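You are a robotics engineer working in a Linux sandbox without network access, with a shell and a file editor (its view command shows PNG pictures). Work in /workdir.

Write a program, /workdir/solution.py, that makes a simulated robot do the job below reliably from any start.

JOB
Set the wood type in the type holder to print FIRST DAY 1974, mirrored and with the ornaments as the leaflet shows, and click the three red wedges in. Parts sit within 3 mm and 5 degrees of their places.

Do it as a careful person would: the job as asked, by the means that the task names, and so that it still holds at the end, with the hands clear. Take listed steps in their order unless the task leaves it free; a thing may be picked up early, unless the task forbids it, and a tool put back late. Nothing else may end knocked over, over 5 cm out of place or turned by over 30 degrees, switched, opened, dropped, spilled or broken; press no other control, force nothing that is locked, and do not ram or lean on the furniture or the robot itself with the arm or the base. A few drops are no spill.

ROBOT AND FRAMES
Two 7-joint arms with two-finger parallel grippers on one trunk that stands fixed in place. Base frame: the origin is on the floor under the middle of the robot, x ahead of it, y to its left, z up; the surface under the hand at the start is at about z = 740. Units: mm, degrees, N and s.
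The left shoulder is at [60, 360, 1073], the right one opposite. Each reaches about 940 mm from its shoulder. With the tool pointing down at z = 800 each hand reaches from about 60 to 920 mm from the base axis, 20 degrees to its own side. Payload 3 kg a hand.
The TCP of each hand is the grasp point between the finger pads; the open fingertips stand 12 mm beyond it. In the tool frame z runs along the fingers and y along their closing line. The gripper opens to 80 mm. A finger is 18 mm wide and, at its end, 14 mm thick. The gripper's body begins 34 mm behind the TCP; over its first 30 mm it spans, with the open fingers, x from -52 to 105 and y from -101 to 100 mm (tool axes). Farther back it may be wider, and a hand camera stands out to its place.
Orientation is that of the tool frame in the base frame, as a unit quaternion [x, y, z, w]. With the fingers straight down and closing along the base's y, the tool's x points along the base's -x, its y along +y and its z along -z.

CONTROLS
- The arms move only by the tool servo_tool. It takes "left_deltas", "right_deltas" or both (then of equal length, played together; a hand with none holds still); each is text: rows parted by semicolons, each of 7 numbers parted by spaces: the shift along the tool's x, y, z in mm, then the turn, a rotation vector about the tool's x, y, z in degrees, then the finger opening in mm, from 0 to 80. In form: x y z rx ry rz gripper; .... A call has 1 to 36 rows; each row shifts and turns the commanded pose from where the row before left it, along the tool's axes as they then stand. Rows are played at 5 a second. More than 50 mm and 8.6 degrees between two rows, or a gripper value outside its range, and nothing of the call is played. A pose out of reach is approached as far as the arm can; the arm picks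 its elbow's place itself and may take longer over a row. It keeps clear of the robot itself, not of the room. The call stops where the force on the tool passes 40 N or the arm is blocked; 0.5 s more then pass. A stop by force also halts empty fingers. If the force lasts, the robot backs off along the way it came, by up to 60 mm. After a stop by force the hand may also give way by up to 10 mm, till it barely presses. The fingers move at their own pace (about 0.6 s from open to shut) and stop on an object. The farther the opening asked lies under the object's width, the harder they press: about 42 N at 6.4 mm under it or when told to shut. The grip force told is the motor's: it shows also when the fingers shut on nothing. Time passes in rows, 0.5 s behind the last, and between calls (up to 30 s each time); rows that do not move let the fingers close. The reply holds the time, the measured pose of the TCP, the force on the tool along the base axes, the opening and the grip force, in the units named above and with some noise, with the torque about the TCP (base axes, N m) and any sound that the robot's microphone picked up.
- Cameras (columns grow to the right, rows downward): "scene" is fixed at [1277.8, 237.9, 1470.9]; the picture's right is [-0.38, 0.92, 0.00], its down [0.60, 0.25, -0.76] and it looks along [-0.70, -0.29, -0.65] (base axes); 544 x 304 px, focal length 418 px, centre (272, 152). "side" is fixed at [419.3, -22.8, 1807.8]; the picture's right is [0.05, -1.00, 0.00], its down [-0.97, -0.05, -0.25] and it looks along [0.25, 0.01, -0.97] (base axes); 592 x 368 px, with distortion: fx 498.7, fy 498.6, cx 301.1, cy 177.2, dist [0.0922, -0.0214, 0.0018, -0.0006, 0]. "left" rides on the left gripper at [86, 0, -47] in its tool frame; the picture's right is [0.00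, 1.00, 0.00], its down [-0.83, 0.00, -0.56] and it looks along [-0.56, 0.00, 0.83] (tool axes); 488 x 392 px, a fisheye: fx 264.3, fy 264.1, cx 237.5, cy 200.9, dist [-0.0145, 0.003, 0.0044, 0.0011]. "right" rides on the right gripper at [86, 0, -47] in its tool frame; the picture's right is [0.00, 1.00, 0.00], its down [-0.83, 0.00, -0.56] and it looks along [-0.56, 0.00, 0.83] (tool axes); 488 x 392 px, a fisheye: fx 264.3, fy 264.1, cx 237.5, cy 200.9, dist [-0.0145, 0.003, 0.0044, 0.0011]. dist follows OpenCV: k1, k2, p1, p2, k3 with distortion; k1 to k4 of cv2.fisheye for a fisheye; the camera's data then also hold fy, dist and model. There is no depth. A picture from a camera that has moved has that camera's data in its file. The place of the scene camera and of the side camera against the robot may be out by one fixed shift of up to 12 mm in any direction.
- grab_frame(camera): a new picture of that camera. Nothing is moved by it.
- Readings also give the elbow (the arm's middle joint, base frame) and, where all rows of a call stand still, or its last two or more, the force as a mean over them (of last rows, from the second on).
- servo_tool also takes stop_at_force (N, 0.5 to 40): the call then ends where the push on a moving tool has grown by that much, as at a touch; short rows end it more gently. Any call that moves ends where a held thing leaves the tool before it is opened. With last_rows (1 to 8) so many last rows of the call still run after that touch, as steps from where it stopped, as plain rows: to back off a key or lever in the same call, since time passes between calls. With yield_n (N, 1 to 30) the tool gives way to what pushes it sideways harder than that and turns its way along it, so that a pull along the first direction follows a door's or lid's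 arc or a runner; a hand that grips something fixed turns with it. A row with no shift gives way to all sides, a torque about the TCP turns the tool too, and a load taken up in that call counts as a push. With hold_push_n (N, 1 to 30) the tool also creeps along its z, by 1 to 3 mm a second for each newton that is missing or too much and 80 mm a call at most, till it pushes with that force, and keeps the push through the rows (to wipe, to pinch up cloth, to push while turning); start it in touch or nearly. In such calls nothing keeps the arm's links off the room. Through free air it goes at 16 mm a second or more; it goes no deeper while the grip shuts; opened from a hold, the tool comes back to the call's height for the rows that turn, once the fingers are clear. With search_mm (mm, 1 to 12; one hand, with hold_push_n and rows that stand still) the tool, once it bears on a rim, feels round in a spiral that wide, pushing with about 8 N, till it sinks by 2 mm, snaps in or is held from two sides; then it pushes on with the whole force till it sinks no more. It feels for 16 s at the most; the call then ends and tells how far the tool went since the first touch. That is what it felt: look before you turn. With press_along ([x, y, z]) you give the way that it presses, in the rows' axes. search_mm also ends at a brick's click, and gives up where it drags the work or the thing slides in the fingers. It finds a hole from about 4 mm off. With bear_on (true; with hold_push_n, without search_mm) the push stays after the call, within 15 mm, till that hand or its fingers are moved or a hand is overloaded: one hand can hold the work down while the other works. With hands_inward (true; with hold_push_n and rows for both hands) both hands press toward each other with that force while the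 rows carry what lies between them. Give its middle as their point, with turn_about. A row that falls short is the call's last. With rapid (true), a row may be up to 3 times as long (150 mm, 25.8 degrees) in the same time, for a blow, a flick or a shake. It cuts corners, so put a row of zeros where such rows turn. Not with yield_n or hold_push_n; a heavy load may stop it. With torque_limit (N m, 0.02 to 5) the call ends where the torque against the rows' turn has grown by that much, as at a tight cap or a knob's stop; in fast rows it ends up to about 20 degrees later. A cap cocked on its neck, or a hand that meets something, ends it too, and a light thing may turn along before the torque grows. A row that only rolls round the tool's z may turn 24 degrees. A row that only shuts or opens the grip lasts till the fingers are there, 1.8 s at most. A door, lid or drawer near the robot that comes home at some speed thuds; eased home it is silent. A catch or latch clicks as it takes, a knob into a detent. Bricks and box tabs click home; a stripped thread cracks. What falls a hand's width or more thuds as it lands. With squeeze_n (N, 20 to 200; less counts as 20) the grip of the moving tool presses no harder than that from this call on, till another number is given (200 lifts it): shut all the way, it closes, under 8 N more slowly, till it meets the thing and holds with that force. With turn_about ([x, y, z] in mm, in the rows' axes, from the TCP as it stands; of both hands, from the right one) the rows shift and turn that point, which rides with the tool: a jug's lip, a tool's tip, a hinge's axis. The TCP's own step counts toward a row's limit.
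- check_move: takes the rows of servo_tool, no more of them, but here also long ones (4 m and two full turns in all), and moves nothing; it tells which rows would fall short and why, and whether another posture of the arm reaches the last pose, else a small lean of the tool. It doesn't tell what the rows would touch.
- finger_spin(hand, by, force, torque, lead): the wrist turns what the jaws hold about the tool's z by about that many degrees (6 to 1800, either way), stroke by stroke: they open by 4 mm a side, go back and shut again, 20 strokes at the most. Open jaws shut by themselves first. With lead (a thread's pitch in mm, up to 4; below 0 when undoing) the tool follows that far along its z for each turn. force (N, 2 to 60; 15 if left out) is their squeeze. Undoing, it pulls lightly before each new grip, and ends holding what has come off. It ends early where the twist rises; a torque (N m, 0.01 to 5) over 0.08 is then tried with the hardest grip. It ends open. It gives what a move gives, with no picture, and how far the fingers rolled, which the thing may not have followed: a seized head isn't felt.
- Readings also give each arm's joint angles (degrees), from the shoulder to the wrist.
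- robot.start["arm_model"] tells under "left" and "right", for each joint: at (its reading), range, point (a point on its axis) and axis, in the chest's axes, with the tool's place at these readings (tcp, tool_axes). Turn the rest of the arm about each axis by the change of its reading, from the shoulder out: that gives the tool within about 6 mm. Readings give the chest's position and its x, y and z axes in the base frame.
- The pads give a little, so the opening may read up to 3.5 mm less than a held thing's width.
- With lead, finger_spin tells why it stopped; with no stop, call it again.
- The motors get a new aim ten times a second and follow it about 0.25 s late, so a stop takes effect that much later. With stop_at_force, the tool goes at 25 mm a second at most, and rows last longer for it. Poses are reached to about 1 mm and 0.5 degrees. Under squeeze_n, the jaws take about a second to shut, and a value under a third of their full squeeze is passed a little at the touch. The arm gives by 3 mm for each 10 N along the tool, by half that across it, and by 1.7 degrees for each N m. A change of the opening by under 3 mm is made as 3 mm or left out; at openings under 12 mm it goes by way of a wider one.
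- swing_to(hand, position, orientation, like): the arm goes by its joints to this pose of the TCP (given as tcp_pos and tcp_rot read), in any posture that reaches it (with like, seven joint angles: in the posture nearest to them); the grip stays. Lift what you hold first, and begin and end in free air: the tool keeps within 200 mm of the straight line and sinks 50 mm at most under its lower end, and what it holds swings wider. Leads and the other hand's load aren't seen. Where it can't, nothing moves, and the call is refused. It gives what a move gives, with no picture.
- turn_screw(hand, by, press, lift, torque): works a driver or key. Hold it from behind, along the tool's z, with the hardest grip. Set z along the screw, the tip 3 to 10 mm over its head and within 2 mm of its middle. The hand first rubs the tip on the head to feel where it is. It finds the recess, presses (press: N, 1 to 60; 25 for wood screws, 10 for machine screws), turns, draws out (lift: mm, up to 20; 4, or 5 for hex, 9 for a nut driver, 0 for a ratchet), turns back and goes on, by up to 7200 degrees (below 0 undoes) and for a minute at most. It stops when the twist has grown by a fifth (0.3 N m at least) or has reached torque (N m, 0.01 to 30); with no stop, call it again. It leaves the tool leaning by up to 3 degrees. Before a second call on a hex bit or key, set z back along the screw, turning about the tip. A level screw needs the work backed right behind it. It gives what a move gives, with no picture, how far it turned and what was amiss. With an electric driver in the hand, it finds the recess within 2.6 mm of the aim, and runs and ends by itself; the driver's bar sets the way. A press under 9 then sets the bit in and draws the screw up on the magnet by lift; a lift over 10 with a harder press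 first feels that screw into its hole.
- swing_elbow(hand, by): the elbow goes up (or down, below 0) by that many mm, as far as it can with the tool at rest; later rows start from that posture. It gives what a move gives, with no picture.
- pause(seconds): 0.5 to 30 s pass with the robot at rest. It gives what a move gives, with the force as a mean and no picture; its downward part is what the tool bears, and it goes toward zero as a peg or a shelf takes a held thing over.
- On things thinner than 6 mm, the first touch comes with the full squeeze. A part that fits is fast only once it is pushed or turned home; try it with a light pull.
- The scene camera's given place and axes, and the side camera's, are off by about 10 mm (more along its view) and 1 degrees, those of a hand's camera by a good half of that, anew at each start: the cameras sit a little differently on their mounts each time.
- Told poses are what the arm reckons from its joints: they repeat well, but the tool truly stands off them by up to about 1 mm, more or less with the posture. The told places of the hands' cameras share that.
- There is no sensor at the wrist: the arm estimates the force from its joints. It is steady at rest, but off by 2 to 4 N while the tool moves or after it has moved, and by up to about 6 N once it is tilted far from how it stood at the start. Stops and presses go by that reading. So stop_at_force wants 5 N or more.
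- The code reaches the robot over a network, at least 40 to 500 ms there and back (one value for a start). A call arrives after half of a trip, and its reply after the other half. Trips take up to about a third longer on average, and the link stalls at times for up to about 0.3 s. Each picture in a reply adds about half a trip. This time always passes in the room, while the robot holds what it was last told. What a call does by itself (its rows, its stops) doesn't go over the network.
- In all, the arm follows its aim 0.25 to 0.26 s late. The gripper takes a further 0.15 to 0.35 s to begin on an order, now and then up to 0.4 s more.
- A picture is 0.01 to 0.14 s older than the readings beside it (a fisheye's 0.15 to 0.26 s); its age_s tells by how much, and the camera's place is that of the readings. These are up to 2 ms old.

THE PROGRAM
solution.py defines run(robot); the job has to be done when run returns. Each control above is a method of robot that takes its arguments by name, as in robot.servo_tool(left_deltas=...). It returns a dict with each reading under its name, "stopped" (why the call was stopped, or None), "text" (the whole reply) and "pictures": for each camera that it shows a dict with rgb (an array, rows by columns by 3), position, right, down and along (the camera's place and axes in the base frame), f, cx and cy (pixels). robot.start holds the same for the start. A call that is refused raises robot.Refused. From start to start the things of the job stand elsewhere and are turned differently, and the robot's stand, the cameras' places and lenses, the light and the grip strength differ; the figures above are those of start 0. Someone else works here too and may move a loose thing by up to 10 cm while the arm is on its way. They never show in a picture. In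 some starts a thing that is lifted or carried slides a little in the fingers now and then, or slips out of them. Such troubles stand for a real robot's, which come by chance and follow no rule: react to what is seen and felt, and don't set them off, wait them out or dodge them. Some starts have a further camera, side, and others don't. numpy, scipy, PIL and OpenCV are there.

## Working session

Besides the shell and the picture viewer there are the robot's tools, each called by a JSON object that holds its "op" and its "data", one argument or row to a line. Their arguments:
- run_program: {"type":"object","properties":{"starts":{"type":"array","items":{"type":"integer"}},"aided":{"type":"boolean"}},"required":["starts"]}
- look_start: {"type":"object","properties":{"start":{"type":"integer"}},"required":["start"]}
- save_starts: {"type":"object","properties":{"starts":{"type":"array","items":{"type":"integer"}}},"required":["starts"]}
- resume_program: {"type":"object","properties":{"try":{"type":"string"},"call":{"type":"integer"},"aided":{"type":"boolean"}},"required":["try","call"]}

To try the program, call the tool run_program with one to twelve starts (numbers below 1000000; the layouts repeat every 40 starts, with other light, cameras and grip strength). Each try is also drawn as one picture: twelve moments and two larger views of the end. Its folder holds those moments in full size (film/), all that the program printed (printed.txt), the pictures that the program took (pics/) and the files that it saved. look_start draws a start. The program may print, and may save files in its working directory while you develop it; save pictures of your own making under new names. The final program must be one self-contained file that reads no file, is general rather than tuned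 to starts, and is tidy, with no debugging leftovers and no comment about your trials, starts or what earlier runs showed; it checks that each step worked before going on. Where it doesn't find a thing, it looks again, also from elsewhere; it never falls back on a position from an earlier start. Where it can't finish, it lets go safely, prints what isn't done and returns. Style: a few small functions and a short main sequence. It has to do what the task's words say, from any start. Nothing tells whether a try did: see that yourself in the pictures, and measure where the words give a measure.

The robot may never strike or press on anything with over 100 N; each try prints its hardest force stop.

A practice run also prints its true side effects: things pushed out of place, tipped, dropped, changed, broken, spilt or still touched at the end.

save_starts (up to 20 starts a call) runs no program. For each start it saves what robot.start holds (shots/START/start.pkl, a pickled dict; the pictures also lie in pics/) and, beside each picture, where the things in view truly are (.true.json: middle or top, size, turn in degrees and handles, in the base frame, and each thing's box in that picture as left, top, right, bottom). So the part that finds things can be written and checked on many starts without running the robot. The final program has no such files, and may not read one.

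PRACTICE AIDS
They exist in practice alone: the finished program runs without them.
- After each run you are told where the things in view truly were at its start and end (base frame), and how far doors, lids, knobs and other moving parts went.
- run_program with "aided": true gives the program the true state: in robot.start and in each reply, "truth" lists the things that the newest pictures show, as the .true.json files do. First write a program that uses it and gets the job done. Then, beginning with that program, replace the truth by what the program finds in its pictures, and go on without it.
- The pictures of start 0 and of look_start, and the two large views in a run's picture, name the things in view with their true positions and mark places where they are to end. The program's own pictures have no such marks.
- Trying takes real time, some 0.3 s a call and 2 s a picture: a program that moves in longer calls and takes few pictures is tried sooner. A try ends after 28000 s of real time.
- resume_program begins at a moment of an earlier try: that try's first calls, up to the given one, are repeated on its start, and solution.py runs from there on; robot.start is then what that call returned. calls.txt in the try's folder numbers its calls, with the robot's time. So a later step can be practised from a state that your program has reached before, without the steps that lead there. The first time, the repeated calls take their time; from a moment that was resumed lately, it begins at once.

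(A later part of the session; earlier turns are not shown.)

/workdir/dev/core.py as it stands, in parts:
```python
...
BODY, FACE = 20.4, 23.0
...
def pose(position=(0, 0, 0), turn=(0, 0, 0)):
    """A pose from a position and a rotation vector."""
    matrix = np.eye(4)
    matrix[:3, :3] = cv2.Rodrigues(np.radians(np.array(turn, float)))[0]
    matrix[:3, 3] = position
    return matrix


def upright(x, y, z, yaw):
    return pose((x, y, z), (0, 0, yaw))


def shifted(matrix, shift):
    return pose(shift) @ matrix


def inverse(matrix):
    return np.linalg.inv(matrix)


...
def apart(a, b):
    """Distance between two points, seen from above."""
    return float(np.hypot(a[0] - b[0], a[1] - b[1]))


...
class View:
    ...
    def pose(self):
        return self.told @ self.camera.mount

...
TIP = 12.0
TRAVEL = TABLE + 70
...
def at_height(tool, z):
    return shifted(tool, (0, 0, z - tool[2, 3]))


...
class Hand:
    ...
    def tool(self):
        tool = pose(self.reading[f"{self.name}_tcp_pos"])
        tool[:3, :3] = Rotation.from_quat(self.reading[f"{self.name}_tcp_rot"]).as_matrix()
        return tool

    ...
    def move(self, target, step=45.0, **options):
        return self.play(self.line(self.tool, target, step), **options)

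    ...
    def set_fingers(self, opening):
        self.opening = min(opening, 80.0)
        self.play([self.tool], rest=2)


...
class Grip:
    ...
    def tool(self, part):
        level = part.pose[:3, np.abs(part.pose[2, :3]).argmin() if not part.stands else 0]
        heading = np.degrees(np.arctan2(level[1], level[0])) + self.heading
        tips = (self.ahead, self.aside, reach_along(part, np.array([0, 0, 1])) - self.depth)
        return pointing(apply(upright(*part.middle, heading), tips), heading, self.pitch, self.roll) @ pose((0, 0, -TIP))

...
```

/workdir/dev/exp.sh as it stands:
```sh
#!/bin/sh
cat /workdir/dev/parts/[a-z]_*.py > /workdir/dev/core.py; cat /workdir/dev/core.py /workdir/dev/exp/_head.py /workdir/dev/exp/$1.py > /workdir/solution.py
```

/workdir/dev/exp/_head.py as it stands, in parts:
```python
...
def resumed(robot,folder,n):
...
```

```bash
cd /workdir/runs; for d in 028_* 030_* 031_* 032_* 033_* 034_*; do echo -n "$d: "; grep -h " seat " $d/debug.txt | sed 's/.*seat \([^ ]*\) \[ *\([^ ]*\) .*/\1:\2/' | tr '\n' ' '; echo; done; cat /workdir/dev/exp/lag.py; cat /workdir/dev/exp/chaos.py
```

```text
028_start0: F:-0.4 I:-0.44 R:-2.61 S:0.67 T:0.84 D:-0.93 A:-0.28 Y:-2.27 horn:-1.41 star:-1.84 1:-0.26 9:-2.67 7:-0.14 4:0.64 star:1.77 waves:0.36 wedge:0.04 wedge:-0.31 wedge:0.08 
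028_start11: F:-1.83 I:-1.58 R:-0.2 S:-1.42 T:0.51 D:-0.97 A:-0.8 Y:-0.36 horn:0.41 star:-2.33 1:-0.96 9:0.62 7:0.34 4:-0.69 star:1.65 waves:0.71 wedge:-0.14 wedge:-0.08 wedge:-0.26 
028_start16: F:-1.37 I:-0.32 R:0.29 S:-0.31 T:0.22 D:-0.72 A:-1.13 Y:-0.66 horn:0.58 star:-1.55 1:-0.27 9:-0.17 7:0.16 4:0.45 star:0.92 waves:0.7 wedge:-0.28 wedge:0.41 wedge:-0.37 
028_start21: F:-1.17 I:-0.49 R:1.05 S:-0.64 T:-0.21 D:-1.05 A:-0.42 Y:-0.22 horn:-0.76 star:-0.43 1:-1.02 9:-3.97 7:-1.52 4:-0.24 star:1.24 waves:0.22 wedge:0.14 wedge:0.04 wedge:-0.09 
028_start36: F:-1.34 I:-0.11 R:-0.72 S:-0.45 T:0.58 D:-2.3 A:-0.48 Y:-0.05 horn:-0.64 star:-1.35 1:-0.37 9:-3.97 7:0.36 4:1.12 star:1.44 waves:-0.28 wedge:-0.02 wedge:0.2 wedge:0.05 
028_start6: F:-1.41 I:-1.86 R:-1.01 S:-0.51 T:-0.78 D:-2.67 A:-1.2 Y:-0.69 horn:-0.17 star:-2.06 1:-1.28 9:-0.51 7:-0.2 4:-0.53 star:1.06 waves:-0.04 wedge:-0.03 wedge:0.34 wedge:0.02 
030_start13: F:-0.14 I:-0.52 R:-0.14 S:-0.11 T:0.62 D:-1.48 A:-1.17 
030_start25: F:-1.52 I:2.73 R:-0.35 S:-0.27 T:0.14 D:-0.77 A:1.15 Y:-0.64 horn:-0.35 star:-1.53 1:-1.95 9:-0.55 7:-0.11 4:-0.3 star:0.98 waves:-0.03 wedge:-0.03 wedge:-0.19 
030_start29: F:-0.93 I:-0.78 R:-0.3 S:-0.3 T:0.01 D:-1.83 A:-0.66 Y:-0.87 horn:-0.21 star:-1.13 1:-0.68 9:-1.02 7:0.97 4:-0.97 star:0.64 waves:0.59 wedge:0.06 wedge:0.18 wedge:-0.32 
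030_start39: 
031_start41: 
031_start42: 
032_start124: F:-1.64 I:-1.67 R:-1.19 S:-0.04 T:-0.2 D:-0.68 
032_start129: F:-1.19 I:-1.22 R:-1.49 S:0.03 T:0.17 D:-0.97 A:-0.08 Y:-1.04 horn:1.3 star:-1.15 1:-1.07 9:-0.41 7:0.05 4:0.5 star:-0.52 waves:0.56 wedge:0.21 wedge:-0.33 wedge:0.01 
032_start134: F:-1.33 I:-1.11 R:-0.69 S:0.18 T:1.29 D:-0.84 A:-4.32 Y:0.02 horn:0.42 star:-1.31 1:-2.91 9:-1. 7:0.17 4:1.3 star:0.99 waves:0.6 wedge:0.08 wedge:-0.18 wedge:0.12 
032_start135: F:-1.9 I:-1.58 R:-1.36 S:-0.41 T:0.89 D:-1.85 A:-1.94 Y:-0.8 horn:0.11 star:-3.29 1:-2.01 9:-1.11 7:-0.19 4:-0.45 star:1.26 waves:-0.67 wedge:-0.07 wedge:0.47 wedge:0.01 
032_start137: F:-0.5 I:-0.52 R:-0.81 S:-0.13 T:0.7 D:-1.7 A:-0.9 Y:-0.34 horn:-5.32 
032_start42: F:-1.76 I:-0.57 R:0.12 S:1.05 T:1.14 D:-1.34 A:-0.43 Y:-1.21 horn:-0.53 star:-1.45 1:-1.9 9:-1.06 7:0.33 4:-0.56 star:0.96 waves:0.1 wedge:-0.3 wedge:-0.29 wedge:-0.04 
033_start124: F:-0.22 F:-0.38 I:-1.15 R:0.27 R:1.06 S:0.9 T:-1.06 T:1.42 D:-0.9 A:-1.21 Y:0.31 horn:-0.01 star:-1.19 1:-0.48 9:-0.6 7:0.24 4:0. 4:1.04 star:-3.86 star:1.85 waves:-0.42 wedge:-0.4 wedge:-0.02 wedge:-0.61 
033_start137: F:-1.18 I:-0.54 R:-0.73 S:0.67 S:0.96 T:1.03 T:1.34 D:2.03 A:-0.72 Y:-0.35 horn:-5.2 horn:1.07 star:-1.41 1:-0.39 9:-0.14 7:0.3 4:-0.19 star:-0.58 star:-0.17 waves:-0.56 wedge:-0.26 wedge:0.26 wedge:-0.53 
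034_start139: F:-0.7 I:-0.58 R:0.27 S:0.4 T:0.86 D:-1.13 A:-0.36 Y:1.13 horn:0.66 star:-0.08 1:-1.43 9:-0.3 7:0.22 4:0.26 star:1.12 waves:0.65 wedge:0.15 wedge:-0.69 wedge:0.1 
034_start140: F:-0.63 I:-1.08 R:-1.01 S:-0.23 T:0.68 D:-2.67 A:-0.9 Y:-0.27 horn:0.37 star:-1.68 1:-0.45 9:-0.71 7:0.12 4:0.11 star:1.48 waves:0.29 wedge:0.14 wedge:-0.04 wedge:0.07 
034_start142: F:-1.65 I:-0.94 R:-0.32 S:0.06 T:-0.27 D:-1.56 A:-1.92 Y:-1.11 horn:-0.15 star:-1.16 1:-0.79 9:-0.49 7:0.34 4:0.57 star:1.47 waves:0.68 wedge:-0.53 wedge:0.11 wedge:0.38 
034_start143: F:-1.5 I:-0.94 R:0.22 S:0.96 T:-0.3 D:-3.83 A:-0.61 Y:-0.05 horn:0.43 star:-1.43 1:-0.41 9:0.21 7:0.33 4:0.92 star:1.11 waves:0.27 wedge:0.08 wedge:0.05 wedge:0.36 
034_start144: F:-1.79 I:0.49 
034_start146: F:-0.49 I:-0.69 R:-0.26 S:-0.41 T:0.98 D:-1.4 A:-0.26 Y:-0.94 horn:0.36 star:-1.3 1:-0.93 9:-0.05 7:0.85 4:0.05 star:1.12 waves:1.04 wedge:-0.14 

_insert,_run,_done=insert,run,set()
def insert(scene,hand,place,tool):
    n=len(scene.set); rng=scene.rng
    if n not in _done and place.kind not in ('waves','wedge') and rng.random()<(0.8 if place is row_of(place)[-2] else 0.3):
        _done.add(n)
        gap=rng.uniform(5,10) if place is row_of(place)[-2] else rng.uniform(9,20)
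        LOG.say('LAG',place.kind,gap)
        lower_in(scene, hand, shifted(tool, -gap * scene.holder[:3, 0]), 1.5)
        scene.lost, hand.held = carried(hand).middle, None
        hand.set_fingers(hand.width + 3.6)
        hand.move(at_height(hand.tool, TRAVEL), step=15, rest=0)
        return
    return _insert(scene,hand,place,tool)
def run(robot):
    Scene.rng=np.random.default_rng(int(sum(robot.start['left_tcp_pos'])))
    _run(robot)

MODE=MODE_
_aim,_run,_done=aim_at,run,set()
def aim_at(scene,hand,place):
    n=len(scene.set); rng=scene.rng
    if n not in _done and rng.random()<P_:
        _done.add(n)
        over=MODE=='holder' or (MODE=='mix' and rng.random()<.5)
        for _ in range(50):
            hd=hand.heading(hand.tool)+rng.uniform(-40,40)
            if over: t=pointing(apply(scene.holder,(rng.uniform(-90,90),rng.uniform(-58,58),TRAVEL-RIM)),hd)
            else:
                spots=free_spots(scene,scene.obstacles()); s=spots[rng.integers(len(spots))]
                t=pointing((s[0],s[1],TRAVEL+10),hd,*([rng.choice([-55,45]),0] if rng.random()<.5 else [0,rng.choice([-42,42])]))
                if lowest(t,30)<TABLE+42: t=shifted(t,(0,0,TABLE+42-lowest(t,30)))
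            if hand.leeway(t)>25 and clearance(t,40,scene.fixtures)>15: break
        travel(scene,hand,t)
        held,hand.held=hand.held,None
        hand.set_fingers(hand.width+8); hand.set_fingers(0); hand.held=held
        r=hand.robot.grab_frame(camera='scene'); c=carried(hand).middle
        LOG.say('DROP',place.kind,'holder' if over else 'table',c,apply(inverse(scene.holder),c))
        raise Setback('dropped')
    return _aim(scene,hand,place)
def run(robot):
    Scene.rng=np.random.default_rng(int(sum(robot.start['left_tcp_pos']))+SEED_)
    _run(robot)grep: 031_start41/debug.txt: No such file or directory
grep: 031_start42/debug.txt: No such file or directory
```

```bash
cd /workdir/runs; cat > /workdir/dev/kick.py <<'EOF'
import re,glob,sys,numpy as np
rows=[]
for d in sorted(glob.glob('/workdir/runs/0[2-9]*_start*/debug.txt')):
    run=int(d.split('/')[3][:3])
    if run<int(sys.argv[1]): continue
    c=f=drop=None; pitch=0
    for l in open(d):
        if ' approach ' in l:
            m=re.search(r'pitch=([-\d.]+)',l); pitch=float(m.group(1)) if m else 0; c=f=None
        if ' aim ' in l and 'drop' in l: drop=float(l.split()[-1])
        if 'closed at' in l: c=float(l.split()[3])
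        if ' free ' in l and len(l.split())==3: f=float(l.split()[2])
        m=re.search(r' seat (\S+) \[(.*?)\]',l)
        if m and c is not None and f is not None:
            dx=float(m.group(2).split()[0]); rows.append((run,m.group(1),c,f,dx,dx-(c-f),drop,pitch)); c=f=None
import collections
for k in dict.fromkeys(r[1] for r in rows):
    R=[r for r in rows if r[1]==k]; a=np.array([r[2:] for r in R],float)
    print(k,len(R),'closed %.2f+-%.2f'%(a[:,0].mean(),a[:,0].std()),'seat %.2f+-%.2f'%(a[:,2].mean(),a[:,2].std()),'kick %.2f+-%.2f'%(a[:,3].mean(),a[:,3].std()),[(round(r[5],1),r[6],r[7]) for r in R if abs(r[5])>1.8])
a=np.array([r[2:] for r in rows],float)
for p in (0,8,-8): 
    m=a[:,5]==p; print(p,m.sum(),a[m,3].mean(),a[m,3].std())
EOF
python /workdir/dev/kick.py 28; grep -n "" 034_start144/calls.txt | sed -n '118,150p' | cut -c1-150
```

```text
F 18 closed 0.10+-0.64 seat -1.19+-0.51 kick 0.22+-0.62 []
I 24 closed 0.24+-1.04 seat -0.66+-0.88 kick 0.75+-1.64 [(3.1, 5.36, 0.0), (7.3, 6.27, 0.0), (2.2, 4.47, 0.0), (1.9, 5.78, 0.0)]
R 23 closed 0.72+-0.76 seat -0.43+-0.82 kick 0.48+-0.63 [(2.9, 3.25, 0.0)]
S 23 closed 1.79+-0.74 seat 0.01+-0.59 kick -0.15+-0.70 [(-2.2, 6.11, 0.0)]
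T 23 closed 1.78+-0.79 seat 0.49+-0.58 kick 0.23+-0.50 []
D 18 closed 0.08+-0.76 seat -1.12+-0.94 kick 0.38+-0.70 [(2.3, 8.19, 0.0)]
A 22 closed 1.17+-1.24 seat -0.86+-0.98 kick -0.36+-1.27 [(-5.6, 0.5, 0.0)]
Y 21 closed 1.03+-0.68 seat -0.52+-0.65 kick 0.15+-0.63 []
horn 21 closed 1.35+-1.19 seat -0.16+-1.31 kick 0.25+-0.70 [(-1.9, 7.76, -8.0), (2.1, 7.4, 0.0)]
star 35 closed 1.93+-1.32 seat -0.05+-1.43 kick -0.29+-0.94 [(-3.6, 5.36, 0.0), (-2.5, 7.78, 0.0)]
1 20 closed 0.71+-0.67 seat -0.98+-0.73 kick -0.13+-0.40 []
9 20 closed 0.80+-1.34 seat -0.88+-1.22 kick 0.09+-0.52 []
7 20 closed 1.59+-0.71 seat 0.02+-0.70 kick 0.22+-0.40 []
4 20 closed 1.99+-0.67 seat 0.18+-0.64 kick -0.01+-0.75 [(-2.1, 5.76, 0.0)]
0 299 0.1220401337792642 0.8913498378898919
8 6 0.2016666666666667 0.5184405033902689
-8 3 -0.7033333333333333 0.8658842622172757
118:118 224.5 s grab_frame
119:119 230.4 s servo_tool
120:120 230.6 s grab_frame
121:121 263.9 s servo_tool
122:122 264.2 s grab_frame
123:123 268.1 s servo_tool
124:124 268.3 s grab_frame
125:125 272.9 s servo_tool
126:126 273.2 s grab_frame
127:127 277.1 s servo_tool
128:128 277.3 s grab_frame
129:129 283.3 s servo_tool
130:130 283.5 s grab_frame
131:131 317.0 s servo_tool
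132:132 317.2 s grab_frame
133:133 321.1 s servo_tool
134:134 321.4 s grab_frame
135:135 326.0 s servo_tool
136:136 326.2 s grab_frame
137:137 330.1 s servo_tool
138:138 330.4 s grab_frame
139:139 336.3 s servo_tool
140:140 336.5 s grab_frame
141:141 370.0 s servo_tool
142:142 370.2 s grab_frame
143:143 374.2 s servo_tool
144:144 374.4 s grab_frame
145:145 378.9 s servo_tool
146:146 379.2 s grab_frame
147:147 383.1 s servo_tool
148:148 383.3 s grab_frame
149:149 389.2 s servo_tool
150:150 389.5 s grab_frame
```

```bash
cd /workdir/runs; sed -n '96,118p' 034_start144/calls.txt; cat > /workdir/dev/exp/e11.py <<'EOF'

def run(robot):
    scene=resumed(robot,'034_start144',36); hand=scene.hands[0]
    def show(tag):
        for cam in ('left',):
            r=robot.grab_frame(camera=cam)
            for t in r.get('truth',[]):
                c=t.get('centre') or t.get('middle')
                if c is not None and apart(c,(708,100))<40: LOG.say(tag,t)
    LOG.say(hand.tool, hand.width)
    show('before')
    hand.held=None
    hand.set_fingers(hand.width+3.6)
    show('opened')
    hand.move(at_height(hand.tool, TRAVEL), step=15, rest=0)
    show('lifted')
EOF
cd /workdir/dev; sh exp.sh e11
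```

```text
96 180.2 s grab_frame
97 180.8 s check_move
98 185.2 s servo_tool
99 185.4 s grab_frame
100 189.2 s servo_tool
101 190.8 s servo_tool
102 192.9 s servo_tool
103 194.3 s servo_tool
104 198.5 s servo_tool
105 198.7 s grab_frame
106 201.2 s servo_tool
107 203.0 s servo_tool
108 206.4 s servo_tool
109 210.2 s servo_tool
110 211.4 s servo_tool
111 212.8 s servo_tool
112 213.9 s servo_tool
113 215.5 s servo_tool
114 215.8 s grab_frame
115 220.1 s servo_tool
116 220.3 s grab_frame
117 224.2 s servo_tool
118 224.5 s grab_frame
```

{"op": "resume_program", "data": {
  "try": "034_start144",
  "call": 110,
  "aided": true
}}

```text
start 144: the program ran to its end; ended at 215 s after 5 calls; force stops 0; side effects: none; picture: runs/035_start144/film.png
truly, at the start (base frame, mm): type holder middle [675.0, 140.0, 751.0], turned -90.0 degrees; letter f type middle [791.0, 175.0, 752.0], turned -64.0 degrees; letter i type middle [711.0, 305.0, 752.0], turned 19.0 degrees; letter r type middle [617.0, 380.0, 752.0], turned 25.0 degrees; letter s type middle [803.0, 88.0, 752.0], turned -56.0 degrees; letter t type middle [670.0, 283.0, 752.0], turned -54.0 degrees; letter d type middle [566.0, 132.0, 752.0], turned -153.0 degrees; letter a type middle [491.0, 24.0, 752.0], turned 118.0 degrees; letter y type middle [776.0, 355.0, 752.0], turned 134.0 degrees; post horn type middle [657.0, -79.0, 752.0], turned 152.0 degrees; star type middle [628.0, 292.0, 752.0], turned -89.0 degrees; figure one type middle [550.0, -82.0, 752.0], turned 117.0 degrees; figure nine type middle [684.0, 475.0, 752.0], turned -124.0 degrees; figure seven type middle [774.0, 458.0, 752.0], turned -87.0 degrees; figure four type middle [796.0, 298.0, 752.0], turned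 44.0 degrees; star type middle [569.0, 233.0, 752.0], turned -179.0 degrees
truly, at the end (base frame, mm): type holder middle [675.0, 140.0, 751.0], turned -90.0 degrees; letter f type middle [709.0, 82.0, 762.0], turned -90.0 degrees; letter i type middle [708.0, 110.0, 755.0], turned -89.0 degrees; letter r type middle [617.0, 380.0, 752.0], turned 25.0 degrees; letter s type middle [803.0, 88.0, 752.0], turned -56.0 degrees; letter t type middle [670.0, 283.0, 752.0], turned -54.0 degrees; letter d type middle [566.0, 132.0, 752.0], turned -153.0 degrees; letter a type middle [491.0, 24.0, 752.0], turned 118.0 degrees; letter y type middle [776.0, 355.0, 752.0], turned 134.0 degrees; post horn type middle [657.0, -79.0, 752.0], turned 152.0 degrees; star type middle [628.0, 292.0, 752.0], turned -89.0 degrees; figure one type middle [550.0, -82.0, 752.0], turned 117.0 degrees; figure nine type middle [684.0, 475.0, 752.0], turned -124.0 degrees; figure seven type middle [774.0, 458.0, 752.0], turned -87.0 degrees; figure four type middle [796.0, 298.0, 752.0], turned 44.0 degrees; star type middle [569.0, 233.0, 752.0], turned -179.0 degrees
```

```bash
cat /workdir/runs/035_start144/debug.txt | cut -c1-400; ls /workdir/runs/035_start144/pics | tail
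```

```text
 130 [[ -0.    1.   -0.  708. ]
 [  1.    0.   -0.   96.2]
 [ -0.   -0.   -1.  782.7]
 [  0.    0.    0.    1. ]] 19.50
 132 before {'name': 'letter f type', 'centre': [709.0, 82.0, 762.0], 'size': [13.0, 21.0, 23.0], 'yaw': -90.0, 'tilt': 0, 'foot_top_z': [750.0, 773.0]}
 132 before {'name': 'letter i type', 'centre': [709.0, 95.0, 766.0], 'size': [10.0, 21.0, 23.0], 'yaw': -90.0, 'tilt': 2, 'foot_top_z': [754.0, 778.0]}
 135   move l [708.   96.2 782.7] hd -90 err [0. 0. 0.] w 23.8 F [ 0.3 -3.1 -1. ] t 213.10  
 136 opened {'name': 'letter f type', 'centre': [709.0, 82.0, 762.0], 'size': [13.0, 21.0, 23.0], 'yaw': -90.0, 'tilt': 0, 'foot_top_z': [750.0, 773.0]}
 136 opened {'name': 'letter i type', 'centre': [708.0, 110.0, 755.0], 'size': [10.0, 21.0, 23.0], 'yaw': -89.0, 'tilt': 90, 'foot_top_z': [750.0, 760.0]}
 137   move l [708.   96.2 810. ] hd -90 err [-0.6 -0.2  0. ] w 23.8 F [ 0.1 -0.2 -0.9] t 214.70  
 138 lifted {'name': 'letter f type', 'centre': [709.0, 82.0, 762.0], 'size': [13.0, 21.0, 23.0], 'yaw': -90.0, 'tilt': 0, 'foot_top_z': [750.0, 773.0]}
 138 lifted {'name': 'letter i type', 'centre': [708.0, 110.0, 755.0], 'size': [10.0, 21.0, 23.0], 'yaw': -89.0, 'tilt': 90, 'foot_top_z': [750.0, 760.0]}
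136_left.json
136_left.png
139_left.json
139_left.png
141_left.json
141_left.png
```

```bash
cd /workdir/runs/034_start143; ls pics | head -12; python - <<'EOF'
import cv2,glob
fs=sorted(glob.glob('/workdir/runs/034_start143/pics/*.png'))
print(len(fs))
import numpy as np
ims=[cv2.imread(f) for f in fs if 'right' in f][:8]
im=np.hstack([cv2.resize(i[0:260,60:430],None,fx=2.2,fy=2.2,interpolation=cv2.INTER_CUBIC) for i in (ims[1],ims[4])])
cv2.imwrite('/workdir/view/a.png',im)
EOF
```

```text
000_left.json
000_left.png
000_right.json
000_right.png
000_scene.json
000_scene.png
000_side.json
000_side.png
003_left.json
003_left.png
008_right.json
008_right.png
133
```

View /workdir/view/a.png

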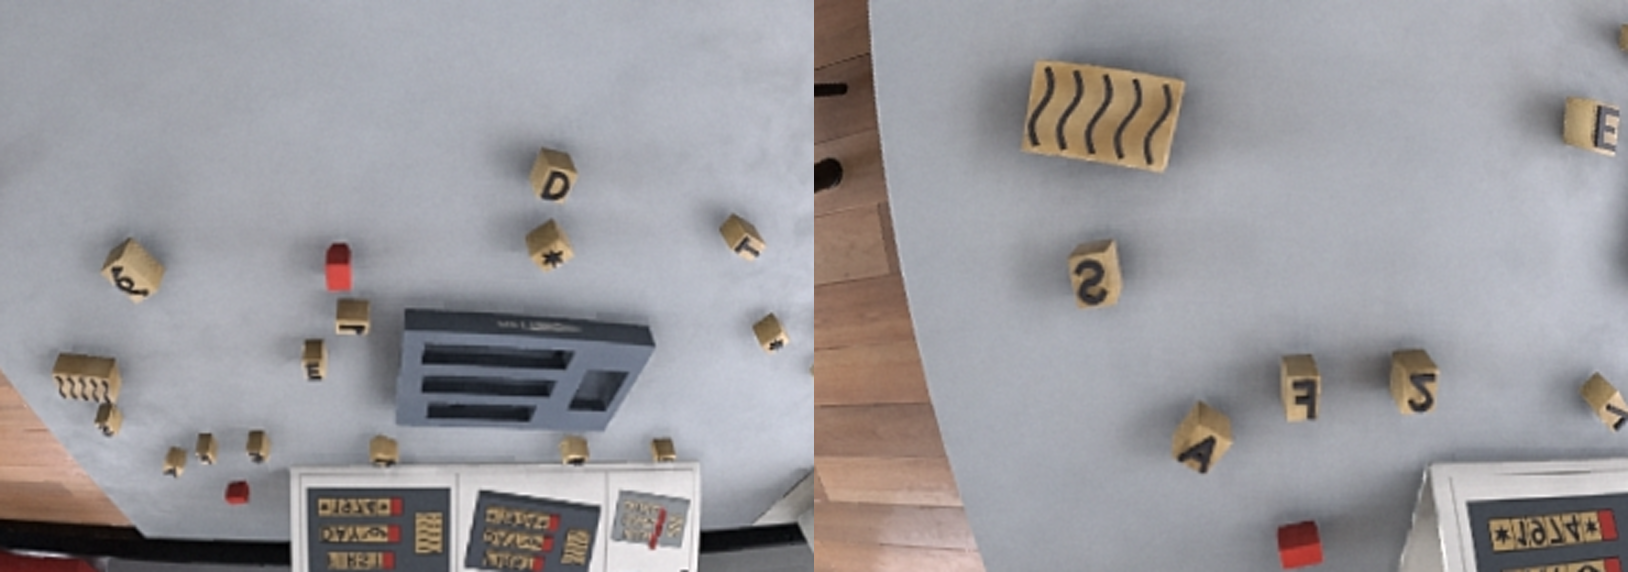

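```bash
cd /workdir/dev; cat dv.py | head -40; python - <<'EOF'
import cv2,json,numpy as np,glob
im=cv2.imread('/workdir/runs/034_start143/pics/008_right.png')
im2=cv2.imread('/workdir/runs/034_start143/pics/003_left.png')
out=np.hstack([cv2.resize(cv2.rotate(i,cv2.ROTATE_180),None,fx=2,fy=2,interpolation=cv2.INTER_CUBIC) for i in (im,im2)])
cv2.imwrite('/workdir/view/a.png',out)
EOF
ls /workdir/view | head -80
```

```text
import pickle, time, sys, os, json, glob
import numpy as np, cv2
import core as C
from core import *
from geo import save, tile, load
np.set_printoptions(precision=2,suppress=True,linewidth=160)
class Cam:
    def __init__(s,m=None): s.mount=None; s.balance=None
def toolof(rep,h):
    T=pose(rep[h+'_tcp_pos']); T[:3,:3]=Rotation.from_quat(rep[h+'_tcp_rot']).as_matrix(); return T
def logviews(path,cams):
    L=pickle.load(open(path,'rb'))
    for e in L: e['view']=View(e['pic'],cams[e['hand']],toolof(e['rep'],e['hand']),e['rep'][e['hand']+'_grip_width'])
    return L
def show_fit(view,part,others=(),n=130):
    s=Sighting(view,part,others); d=s.patch.draw(part.kind,part.pose).sum(0)
    rgb=s.patch.read(np.asarray(view.picture['rgb'])); e=np.zeros(s.used.shape,np.float32); 
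    if s.used.any(): e[s.used]=s.errors(part.kind,part.pose)
    a=np.clip(cv2.resize(rgb,(n,n),interpolation=cv2.INTER_CUBIC)*1.3,0,255).astype(np.uint8)
    b=cv2.resize(np.clip(128+e*200,0,255).astype(np.uint8)*s.used,(n,n),interpolation=cv2.INTER_NEAREST)
    cs,_=cv2.findContours(np.uint8(cv2.resize(d,(n,n),interpolation=cv2.INTER_CUBIC)>.5),cv2.RETR_LIST,cv2.CHAIN_APPROX_NONE); cv2.drawContours(a,cs,-1,(0,255,0),1)
    cv2.putText(a,'%s %.2f'%(part.kind,part.misfit),(2,12),0,.4,(255,255,0),1)
    return np.vstack([a,np.dstack([b]*3)])
def show_holder(v,H,parts=(),sc=2):
    im=cv2.resize(np.asarray(v.picture['rgb']),None,fx=sc,fy=sc,interpolation=cv2.INTER_CUBIC); im=np.clip(im*1.4,0,255).astype(np.uint8)
    pts,px,n,st,pk=rim_in_view(v,H,2,v.clear); pr=v.project(apply(H,pts)); d=((pr-px)*n).sum(1)
    for p,dd,s in zip(pr,d,st):
        cv2.circle(im,np.int32((p*sc+(sc-1)/2)*16).tolist(),20,(0,255,0) if abs(dd)<.8 and s>.3 else (255,0,0) if s>.3 else (0,0,255),-1,cv2.LINE_AA,4)
    return im
NAMES={'letter f type':'F','letter i type':'I','letter r type':'R','letter s type':'S','letter t type':'T','letter d type':'D','letter a type':'A','letter y type':'Y'}
def truth_of(s):
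    out={}
    for f in glob.glob(f'/workdir/shots/{s%40}/pics/*.true.json'):
        t=json.load(open(f)); t=t if isinstance(t,list) else t['things']
        for x in t: out[(x['name'],tuple(np.round(np.array(x['centre'][:2])/5)))]=x
    return list(out.values())

def run_views(folder):
    """Views of a run, with the state at each."""
    out=[]; f=open(folder+'/views.pkl','rb')
a.png
b.png
ends.png
left.png
right.png
scene.png
sheet0.png
sheet1.png
sheet2.png
sheet3.png
side.png
```

View /workdir/view/a.png

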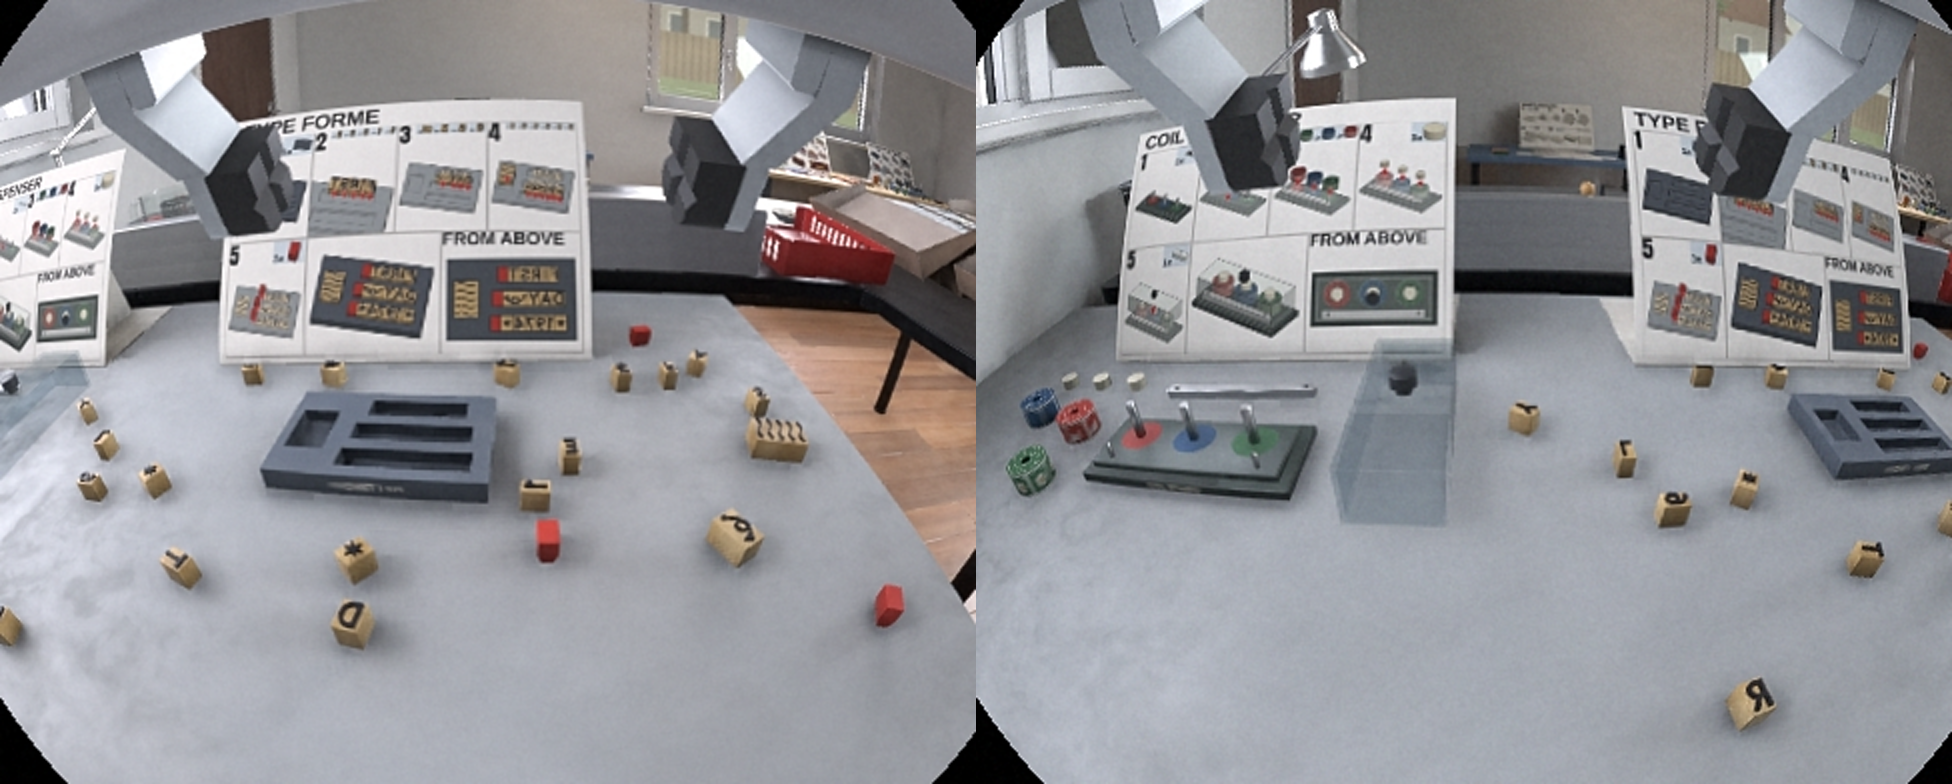

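```bash
cd /workdir/dev; cat > exp/e11.py <<'EOF'

def run(robot):
    scene=resumed(robot,'034_start144',36); hand=scene.hands[0]
    def show(tag):
        r=robot.grab_frame(camera='left')
        for t in r.get('truth',[]):
            c=t.get('centre')
            if apart(c,(708,100))<40: print(tag,t['name'],c,t['tilt'])
    VARIANT
    show('opened')
EOF
sed 's/VARIANT/hand.reading=robot.pause(seconds=1.3); hand.held=None; hand.set_fingers(hand.width+6)/' exp/e11.py > exp/e11_.py; sh exp.sh e11_
```

```text
(no output)
```

{"op": "resume_program", "data": {
  "try": "034_start144",
  "call": 110,
  "aided": true
}}

```text
start 144: the program ran to its end; ended at 216 s after 3 calls; force stops 0; side effects: none; picture: runs/036_start144/film.png
truly, at the start (base frame, mm): type holder middle [675.0, 140.0, 751.0], turned -90.0 degrees; letter f type middle [791.0, 175.0, 752.0], turned -64.0 degrees; letter i type middle [711.0, 305.0, 752.0], turned 19.0 degrees; letter r type middle [617.0, 380.0, 752.0], turned 25.0 degrees; letter s type middle [803.0, 88.0, 752.0], turned -56.0 degrees; letter t type middle [670.0, 283.0, 752.0], turned -54.0 degrees; letter d type middle [566.0, 132.0, 752.0], turned -153.0 degrees; letter a type middle [491.0, 24.0, 752.0], turned 118.0 degrees; letter y type middle [776.0, 355.0, 752.0], turned 134.0 degrees; post horn type middle [657.0, -79.0, 752.0], turned 152.0 degrees; star type middle [628.0, 292.0, 752.0], turned -89.0 degrees; figure one type middle [550.0, -82.0, 752.0], turned 117.0 degrees; figure nine type middle [684.0, 475.0, 752.0], turned -124.0 degrees; figure seven type middle [774.0, 458.0, 752.0], turned -87.0 degrees; figure four type middle [796.0, 298.0, 752.0], turned 44.0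 degrees; star type middle [569.0, 233.0, 752.0], turned -179.0 degrees
truly, at the end (base frame, mm): type holder middle [675.0, 140.0, 751.0], turned -90.0 degrees; letter f type middle [709.0, 82.0, 762.0], turned -90.0 degrees; letter i type middle [709.0, 96.0, 762.0], turned -91.0 degrees; letter r type middle [617.0, 380.0, 752.0], turned 25.0 degrees; letter s type middle [803.0, 88.0, 752.0], turned -56.0 degrees; letter t type middle [670.0, 283.0, 752.0], turned -54.0 degrees; letter d type middle [566.0, 132.0, 752.0], turned -153.0 degrees; letter a type middle [491.0, 24.0, 752.0], turned 118.0 degrees; letter y type middle [776.0, 355.0, 752.0], turned 134.0 degrees; post horn type middle [657.0, -79.0, 752.0], turned 152.0 degrees; star type middle [628.0, 292.0, 752.0], turned -89.0 degrees; figure one type middle [550.0, -82.0, 752.0], turned 117.0 degrees; figure nine type middle [684.0, 475.0, 752.0], turned -124.0 degrees; figure seven type middle [774.0, 458.0, 752.0], turned -87.0 degrees; figure four type middle [796.0, 298.0, 752.0], turned 44.0 degrees; star type middle [569.0, 233.0, 752.0], turned -179.0 degrees
opened letter f type [709.0, 82.0, 762.0] 0
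opened letter i type [709.0, 96.0, 762.0] 0
```

```bash
cd /workdir/dev; cat > exp/e12.py <<'EOF'

def run(robot):
    scene=resumed(robot,'034_start144',36); hand=scene.hands[0]
    rng=np.random.default_rng(SEED_)
    def where():
        r=robot.grab_frame(camera='left')
        for t in r.get('truth',[]):
            if t['name']=='letter i type': return np.array(t['centre']),t['tilt']
        return None,None
    base=shifted(hand.tool,(0,28,0)); base[2,3]=750+BODY-4.2+TIP
    hand.move(at_height(base,base[2,3]+5),step=5)
    for n in range(120):
        drop=rng.uniform(4,8.5); tilt=rng.uniform(-4,4); more=rng.choice([3.6,3.6,6])
        at=shifted(base,(rng.uniform(0,1.0),0,drop))@pose(turn=(0,tilt,rng.uniform(-1.5,1.5)))
        hand.move(at,step=5,rest=2)
        hand.held=None; hand.set_fingers(hand.width+more)
        c,t=where()
        LOG.say('DROP',n,drop,tilt,more,'kick',c[1]-hand.tool[1,3],'tilt',t,hand.reading['left_force'])
        if t>20: print('toppled at',n); return
        hand.opening=27
        hand.move(shifted(base,(0.5,c[1]-base[1,3],0)),step=3); hand.set_fingers(0)
EOF
sed 's/SEED_/1/' exp/e12.py > exp/e12_.py; sh exp.sh e12_
```

```text
(no output)
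```

{"op": "resume_program", "data": {
  "try": "034_start144",
  "call": 110,
  "aided": true
}}

```text
start 144: the program ran to its end; ended at 224 s after 9 calls; force stops 0; side effects: none; picture: runs/037_start144/film.png
truly, at the start (base frame, mm): type holder middle [675.0, 140.0, 751.0], turned -90.0 degrees; letter f type middle [791.0, 175.0, 752.0], turned -64.0 degrees; letter i type middle [711.0, 305.0, 752.0], turned 19.0 degrees; letter r type middle [617.0, 380.0, 752.0], turned 25.0 degrees; letter s type middle [803.0, 88.0, 752.0], turned -56.0 degrees; letter t type middle [670.0, 283.0, 752.0], turned -54.0 degrees; letter d type middle [566.0, 132.0, 752.0], turned -153.0 degrees; letter a type middle [491.0, 24.0, 752.0], turned 118.0 degrees; letter y type middle [776.0, 355.0, 752.0], turned 134.0 degrees; post horn type middle [657.0, -79.0, 752.0], turned 152.0 degrees; star type middle [628.0, 292.0, 752.0], turned -89.0 degrees; figure one type middle [550.0, -82.0, 752.0], turned 117.0 degrees; figure nine type middle [684.0, 475.0, 752.0], turned -124.0 degrees; figure seven type middle [774.0, 458.0, 752.0], turned -87.0 degrees; figure four type middle [796.0, 298.0, 752.0], turned 44.0 degrees; star type middle [569.0, 233.0, 752.0], turned -179.0 degrees
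truly, at the end (base frame, mm): type holder middle [675.0, 140.0, 751.0], turned -90.0 degrees; letter f type middle [709.0, 82.0, 762.0], turned -90.0 degrees; letter i type middle [708.0, 141.0, 755.0], turned 91.0 degrees; letter r type middle [617.0, 380.0, 752.0], turned 25.0 degrees; letter s type middle [803.0, 88.0, 752.0], turned -56.0 degrees; letter t type middle [670.0, 283.0, 752.0], turned -54.0 degrees; letter d type middle [566.0, 132.0, 752.0], turned -153.0 degrees; letter a type middle [491.0, 24.0, 752.0], turned 118.0 degrees; letter y type middle [776.0, 355.0, 752.0], turned 134.0 degrees; post horn type middle [657.0, -79.0, 752.0], turned 152.0 degrees; star type middle [628.0, 292.0, 752.0], turned -89.0 degrees; figure one type middle [550.0, -82.0, 752.0], turned 117.0 degrees; figure nine type middle [684.0, 475.0, 752.0], turned -124.0 degrees; figure seven type middle [774.0, 458.0, 752.0], turned -87.0 degrees; figure four type middle [796.0, 298.0, 752.0], turned 44.0 degrees; star type middle [569.0, 233.0, 752.0], turned -179.0 degrees
toppled at 1
```

```bash
cd /workdir/runs; d=$(ls -d 037*); grep DROP $d/debug.txt | awk '{print $3,$4,$5,$6,"kick",$8,"tilt",$10}' | awk '{k=$6<0?-$6:$6; if(k>1.5||$8>2) print; n++} END{print n}'
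```

```text
0 6.30 3.60 3.60 kick 2.20 tilt 0
1 5.90 2.62 3.60 kick 16.90 tilt 90
2
```

```bash
cd /workdir/dev; cat > exp/e13.py <<'EOF'

def run(robot):
    scene=resumed(robot,'034_start144',36); hand=scene.hands[0]
    rng=np.random.default_rng(SEED_)
    def where():
        r=robot.grab_frame(camera='left'); T={t['name']:t for t in r.get('truth',[])}
        return np.array(T['letter i type']['centre']),T['letter i type']['tilt'],np.array(T['letter f type']['centre'])
    base=hand.tool.copy(); base[2,3]=750+BODY-4.2+TIP
    piece=upright(base[0,3]+0.5,95.3,750,-90); hold=inverse(piece)@base
    f=np.array([709,82,0])
    for n in range(100):
        drop=rng.uniform(6.5,8); lean=rng.uniform(LO_,HI_); gap=rng.uniform(0.3,2.2)
        at=upright(708.5+rng.uniform(-.3,.3),f[1]+6.5+gap,750+drop,-90+rng.uniform(-1,1))@pose(turn=(0,-lean,0))@pose((-5,0,0))
        hand.move(at@hold,step=4,rest=2)
        hand.held=None; hand.set_fingers(hand.width+3.6)
        c,t,f=where()
        LOG.say('DROP',n,drop,lean,gap,'end gap',c[1]-f[1]-11.5,'tilt',t,f[1],hand.reading['left_force'])
        if t>20: print('toppled at',n); return
        hand.opening=27; piece=upright(708.5,c[1],750,-90)
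        tool=shifted(base,(0.5,c[1]+5.5-base[1,3],0))
        hand.move(at_height(tool,tool[2,3]+9),step=5,rest=0); hand.move(tool,step=3); hand.set_fingers(0)
        hold=inverse(piece)@hand.tool@pose((0,708.5-hand.tool[0,3],0))
EOF
sed 's/SEED_/1/; s/LO_/1/; s/HI_/7/' exp/e13.py > exp/e13_.py; sh exp.sh e13_
```

```text
(no output)
```

{"op": "resume_program", "data": {
  "try": "034_start144",
  "call": 110,
  "aided": true
}}

```text
start 144: the program ran to its end; ended at 1038 s after 600 calls; force stops 0; side effects: tf i is still touched; picture: runs/038_start144/film.png
truly, at the start (base frame, mm): type holder middle [675.0, 140.0, 751.0], turned -90.0 degrees; letter f type middle [791.0, 175.0, 752.0], turned -64.0 degrees; letter i type middle [711.0, 305.0, 752.0], turned 19.0 degrees; letter r type middle [617.0, 380.0, 752.0], turned 25.0 degrees; letter s type middle [803.0, 88.0, 752.0], turned -56.0 degrees; letter t type middle [670.0, 283.0, 752.0], turned -54.0 degrees; letter d type middle [566.0, 132.0, 752.0], turned -153.0 degrees; letter a type middle [491.0, 24.0, 752.0], turned 118.0 degrees; letter y type middle [776.0, 355.0, 752.0], turned 134.0 degrees; post horn type middle [657.0, -79.0, 752.0], turned 152.0 degrees; star type middle [628.0, 292.0, 752.0], turned -89.0 degrees; figure one type middle [550.0, -82.0, 752.0], turned 117.0 degrees; figure nine type middle [684.0, 475.0, 752.0], turned -124.0 degrees; figure seven type middle [774.0, 458.0, 752.0], turned -87.0 degrees; figure four type middle [796.0, 298.0, 752.0], turned 44.0 degrees; star type middle [569.0, 233.0, 752.0], turned -179.0 degrees
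truly, at the end (base frame, mm): type holder middle [675.0, 140.0, 751.0], turned -90.0 degrees; letter f type middle [708.0, 82.0, 762.0], turned -90.0 degrees; letter i type middle [709.0, 94.0, 762.0], turned -90.0 degrees; letter r type middle [617.0, 380.0, 752.0], turned 25.0 degrees; letter s type middle [803.0, 88.0, 752.0], turned -56.0 degrees; letter t type middle [670.0, 283.0, 752.0], turned -54.0 degrees; letter d type middle [566.0, 132.0, 752.0], turned -153.0 degrees; letter a type middle [491.0, 24.0, 752.0], turned 118.0 degrees; letter y type middle [776.0, 355.0, 752.0], turned 134.0 degrees; post horn type middle [657.0, -79.0, 752.0], turned 152.0 degrees; star type middle [628.0, 292.0, 752.0], turned -89.0 degrees; figure one type middle [550.0, -82.0, 752.0], turned 117.0 degrees; figure nine type middle [684.0, 475.0, 752.0], turned -124.0 degrees; figure seven type middle [774.0, 458.0, 752.0], turned -87.0 degrees; figure four type middle [796.0, 298.0, 752.0], turned 44.0 degrees; star type middle [569.0, 233.0, 752.0], turned -179.0 degrees
```

```bash
cd /workdir/runs; d=$(ls -d 038*); grep DROP $d/debug.txt | awk '{printf "%s:l%.0f,g%.1f>%s,t%s  ", $3,$5,$6,$9,$11}'
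```

```text
0:l7,g0.6>0.50,t0  1:l6,g1.1>0.50,t0  2:l4,g0.9>0.50,t0  3:l2,g1.1>0.50,t0  4:l3,g1.2>0.50,t0  5:l4,g0.8>0.50,t0  6:l2,g1.5>1.50,t0  7:l1,g1.3>0.50,t0  8:l6,g1.4>0.50,t0  9:l4,g1.7>0.50,t0  10:l6,g0.7>0.50,t0  11:l6,g1.9>0.50,t0  12:l1,g1.5>1.50,t0  13:l2,g1.5>0.50,t0  14:l4,g2.0>0.50,t0  15:l5,g2.0>2.50,t0  16:l2,g1.8>2.50,t0  17:l6,g0.6>0.50,t0  18:l2,g1.1>0.50,t0  19:l2,g1.5>0.50,t0  20:l4,g1.9>1.50,t0  21:l4,g0.7>0.50,t0  22:l1,g0.8>0.50,t0  23:l3,g1.1>0.50,t0  24:l6,g1.7>0.50,t0  25:l2,g0.7>0.50,t0  26:l4,g2.1>1.50,t0  27:l5,g2.0>0.50,t0  28:l4,g0.7>0.50,t0  29:l3,g1.8>0.50,t0  30:l3,g0.9>0.50,t0  31:l2,g1.1>0.50,t0  32:l7,g1.5>0.50,t0  33:l3,g2.1>0.50,t0  34:l3,g1.5>0.50,t0  35:l1,g1.2>1.50,t0  36:l4,g0.7>1.50,t0  37:l7,g0.8>0.50,t0  38:l5,g1.0>1.50,t0  39:l3,g1.2>0.50,t0  40:l3,g1.8>0.50,t0  41:l5,g0.8>0.50,t0  42:l7,g1.3>0.50,t0  43:l1,g0.7>0.50,t0  44:l7,g0.6>0.50,t0  45:l3,g0.6>0.50,t0  46:l4,g1.2>0.50,t0  47:l5,g1.9>0.50,t0  48:l3,g0.5>0.50,t0  49:l3,g0.5>0.50,t0  50:l1,g1.1>1.50,t0  51:l1,g0.5>0.50,t0  52:l6,g0.9>0.50,t0  53:l2,g2.1>2.50,t0  54:l3,g0.9>0.50,t0  55:l7,g1.5>0.50,t0  56:l2,g1.5>2.50,t0  57:l6,g2.0>0.50,t0  58:l1,g0.4>0.50,t0  59:l3,g1.7>2.50,t0  60:l4,g1.4>0.50,t0  61:l7,g1.2>1.50,t0  62:l4,g1.5>0.50,t0  63:l5,g1.4>0.50,t0  64:l2,g2.2>3.50,t0  65:l5,g0.4>0.50,t0  66:l4,g1.8>0.50,t0  67:l5,g0.5>0.50,t0  68:l5,g0.7>1.50,t0  69:l4,g1.3>0.50,t0  70:l6,g1.3>0.50,t0  71:l3,g1.5>0.50,t0  72:l1,g1.9>1.50,t0  73:l2,g1.1>1.50,t0  74:l5,g0.7>0.50,t0  75:l2,g2.1>1.50,t0  76:l7,g1.8>1.50,t0  77:l3,g1.5>0.50,t0  78:l5,g1.0>1.50,t0  79:l6,g1.2>0.50,t0  80:l7,g1.5>0.50,t0  81:l3,g1.3>0.50,t0  82:l2,g1.5>2.50,t0  83:l7,g1.7>0.50,t0  84:l4,g1.1>0.50,t0  85:l3,g1.0>1.50,t0  86:l4,g1.2>0.50,t0  87:l6,g0.7>0.50,t0  88:l4,g1.4>0.50,t0  89:l4,g2.0>1.50,t0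  90:l6,g0.6>0.50,t0  91:l4,g2.1>2.50,t0  92:l3,g0.8>0.50,t0  93:l7,g1.8>1.50,t0  94:l3,g1.5>1.50,t0  95:l6,g0.5>0.50,t0  96:l4,g0.8>0.50,t0  97:l1,g0.6>3.50,t0  98:l6,g0.7>0.50,t0  99:l6,g0.6>0.50,t0  
```

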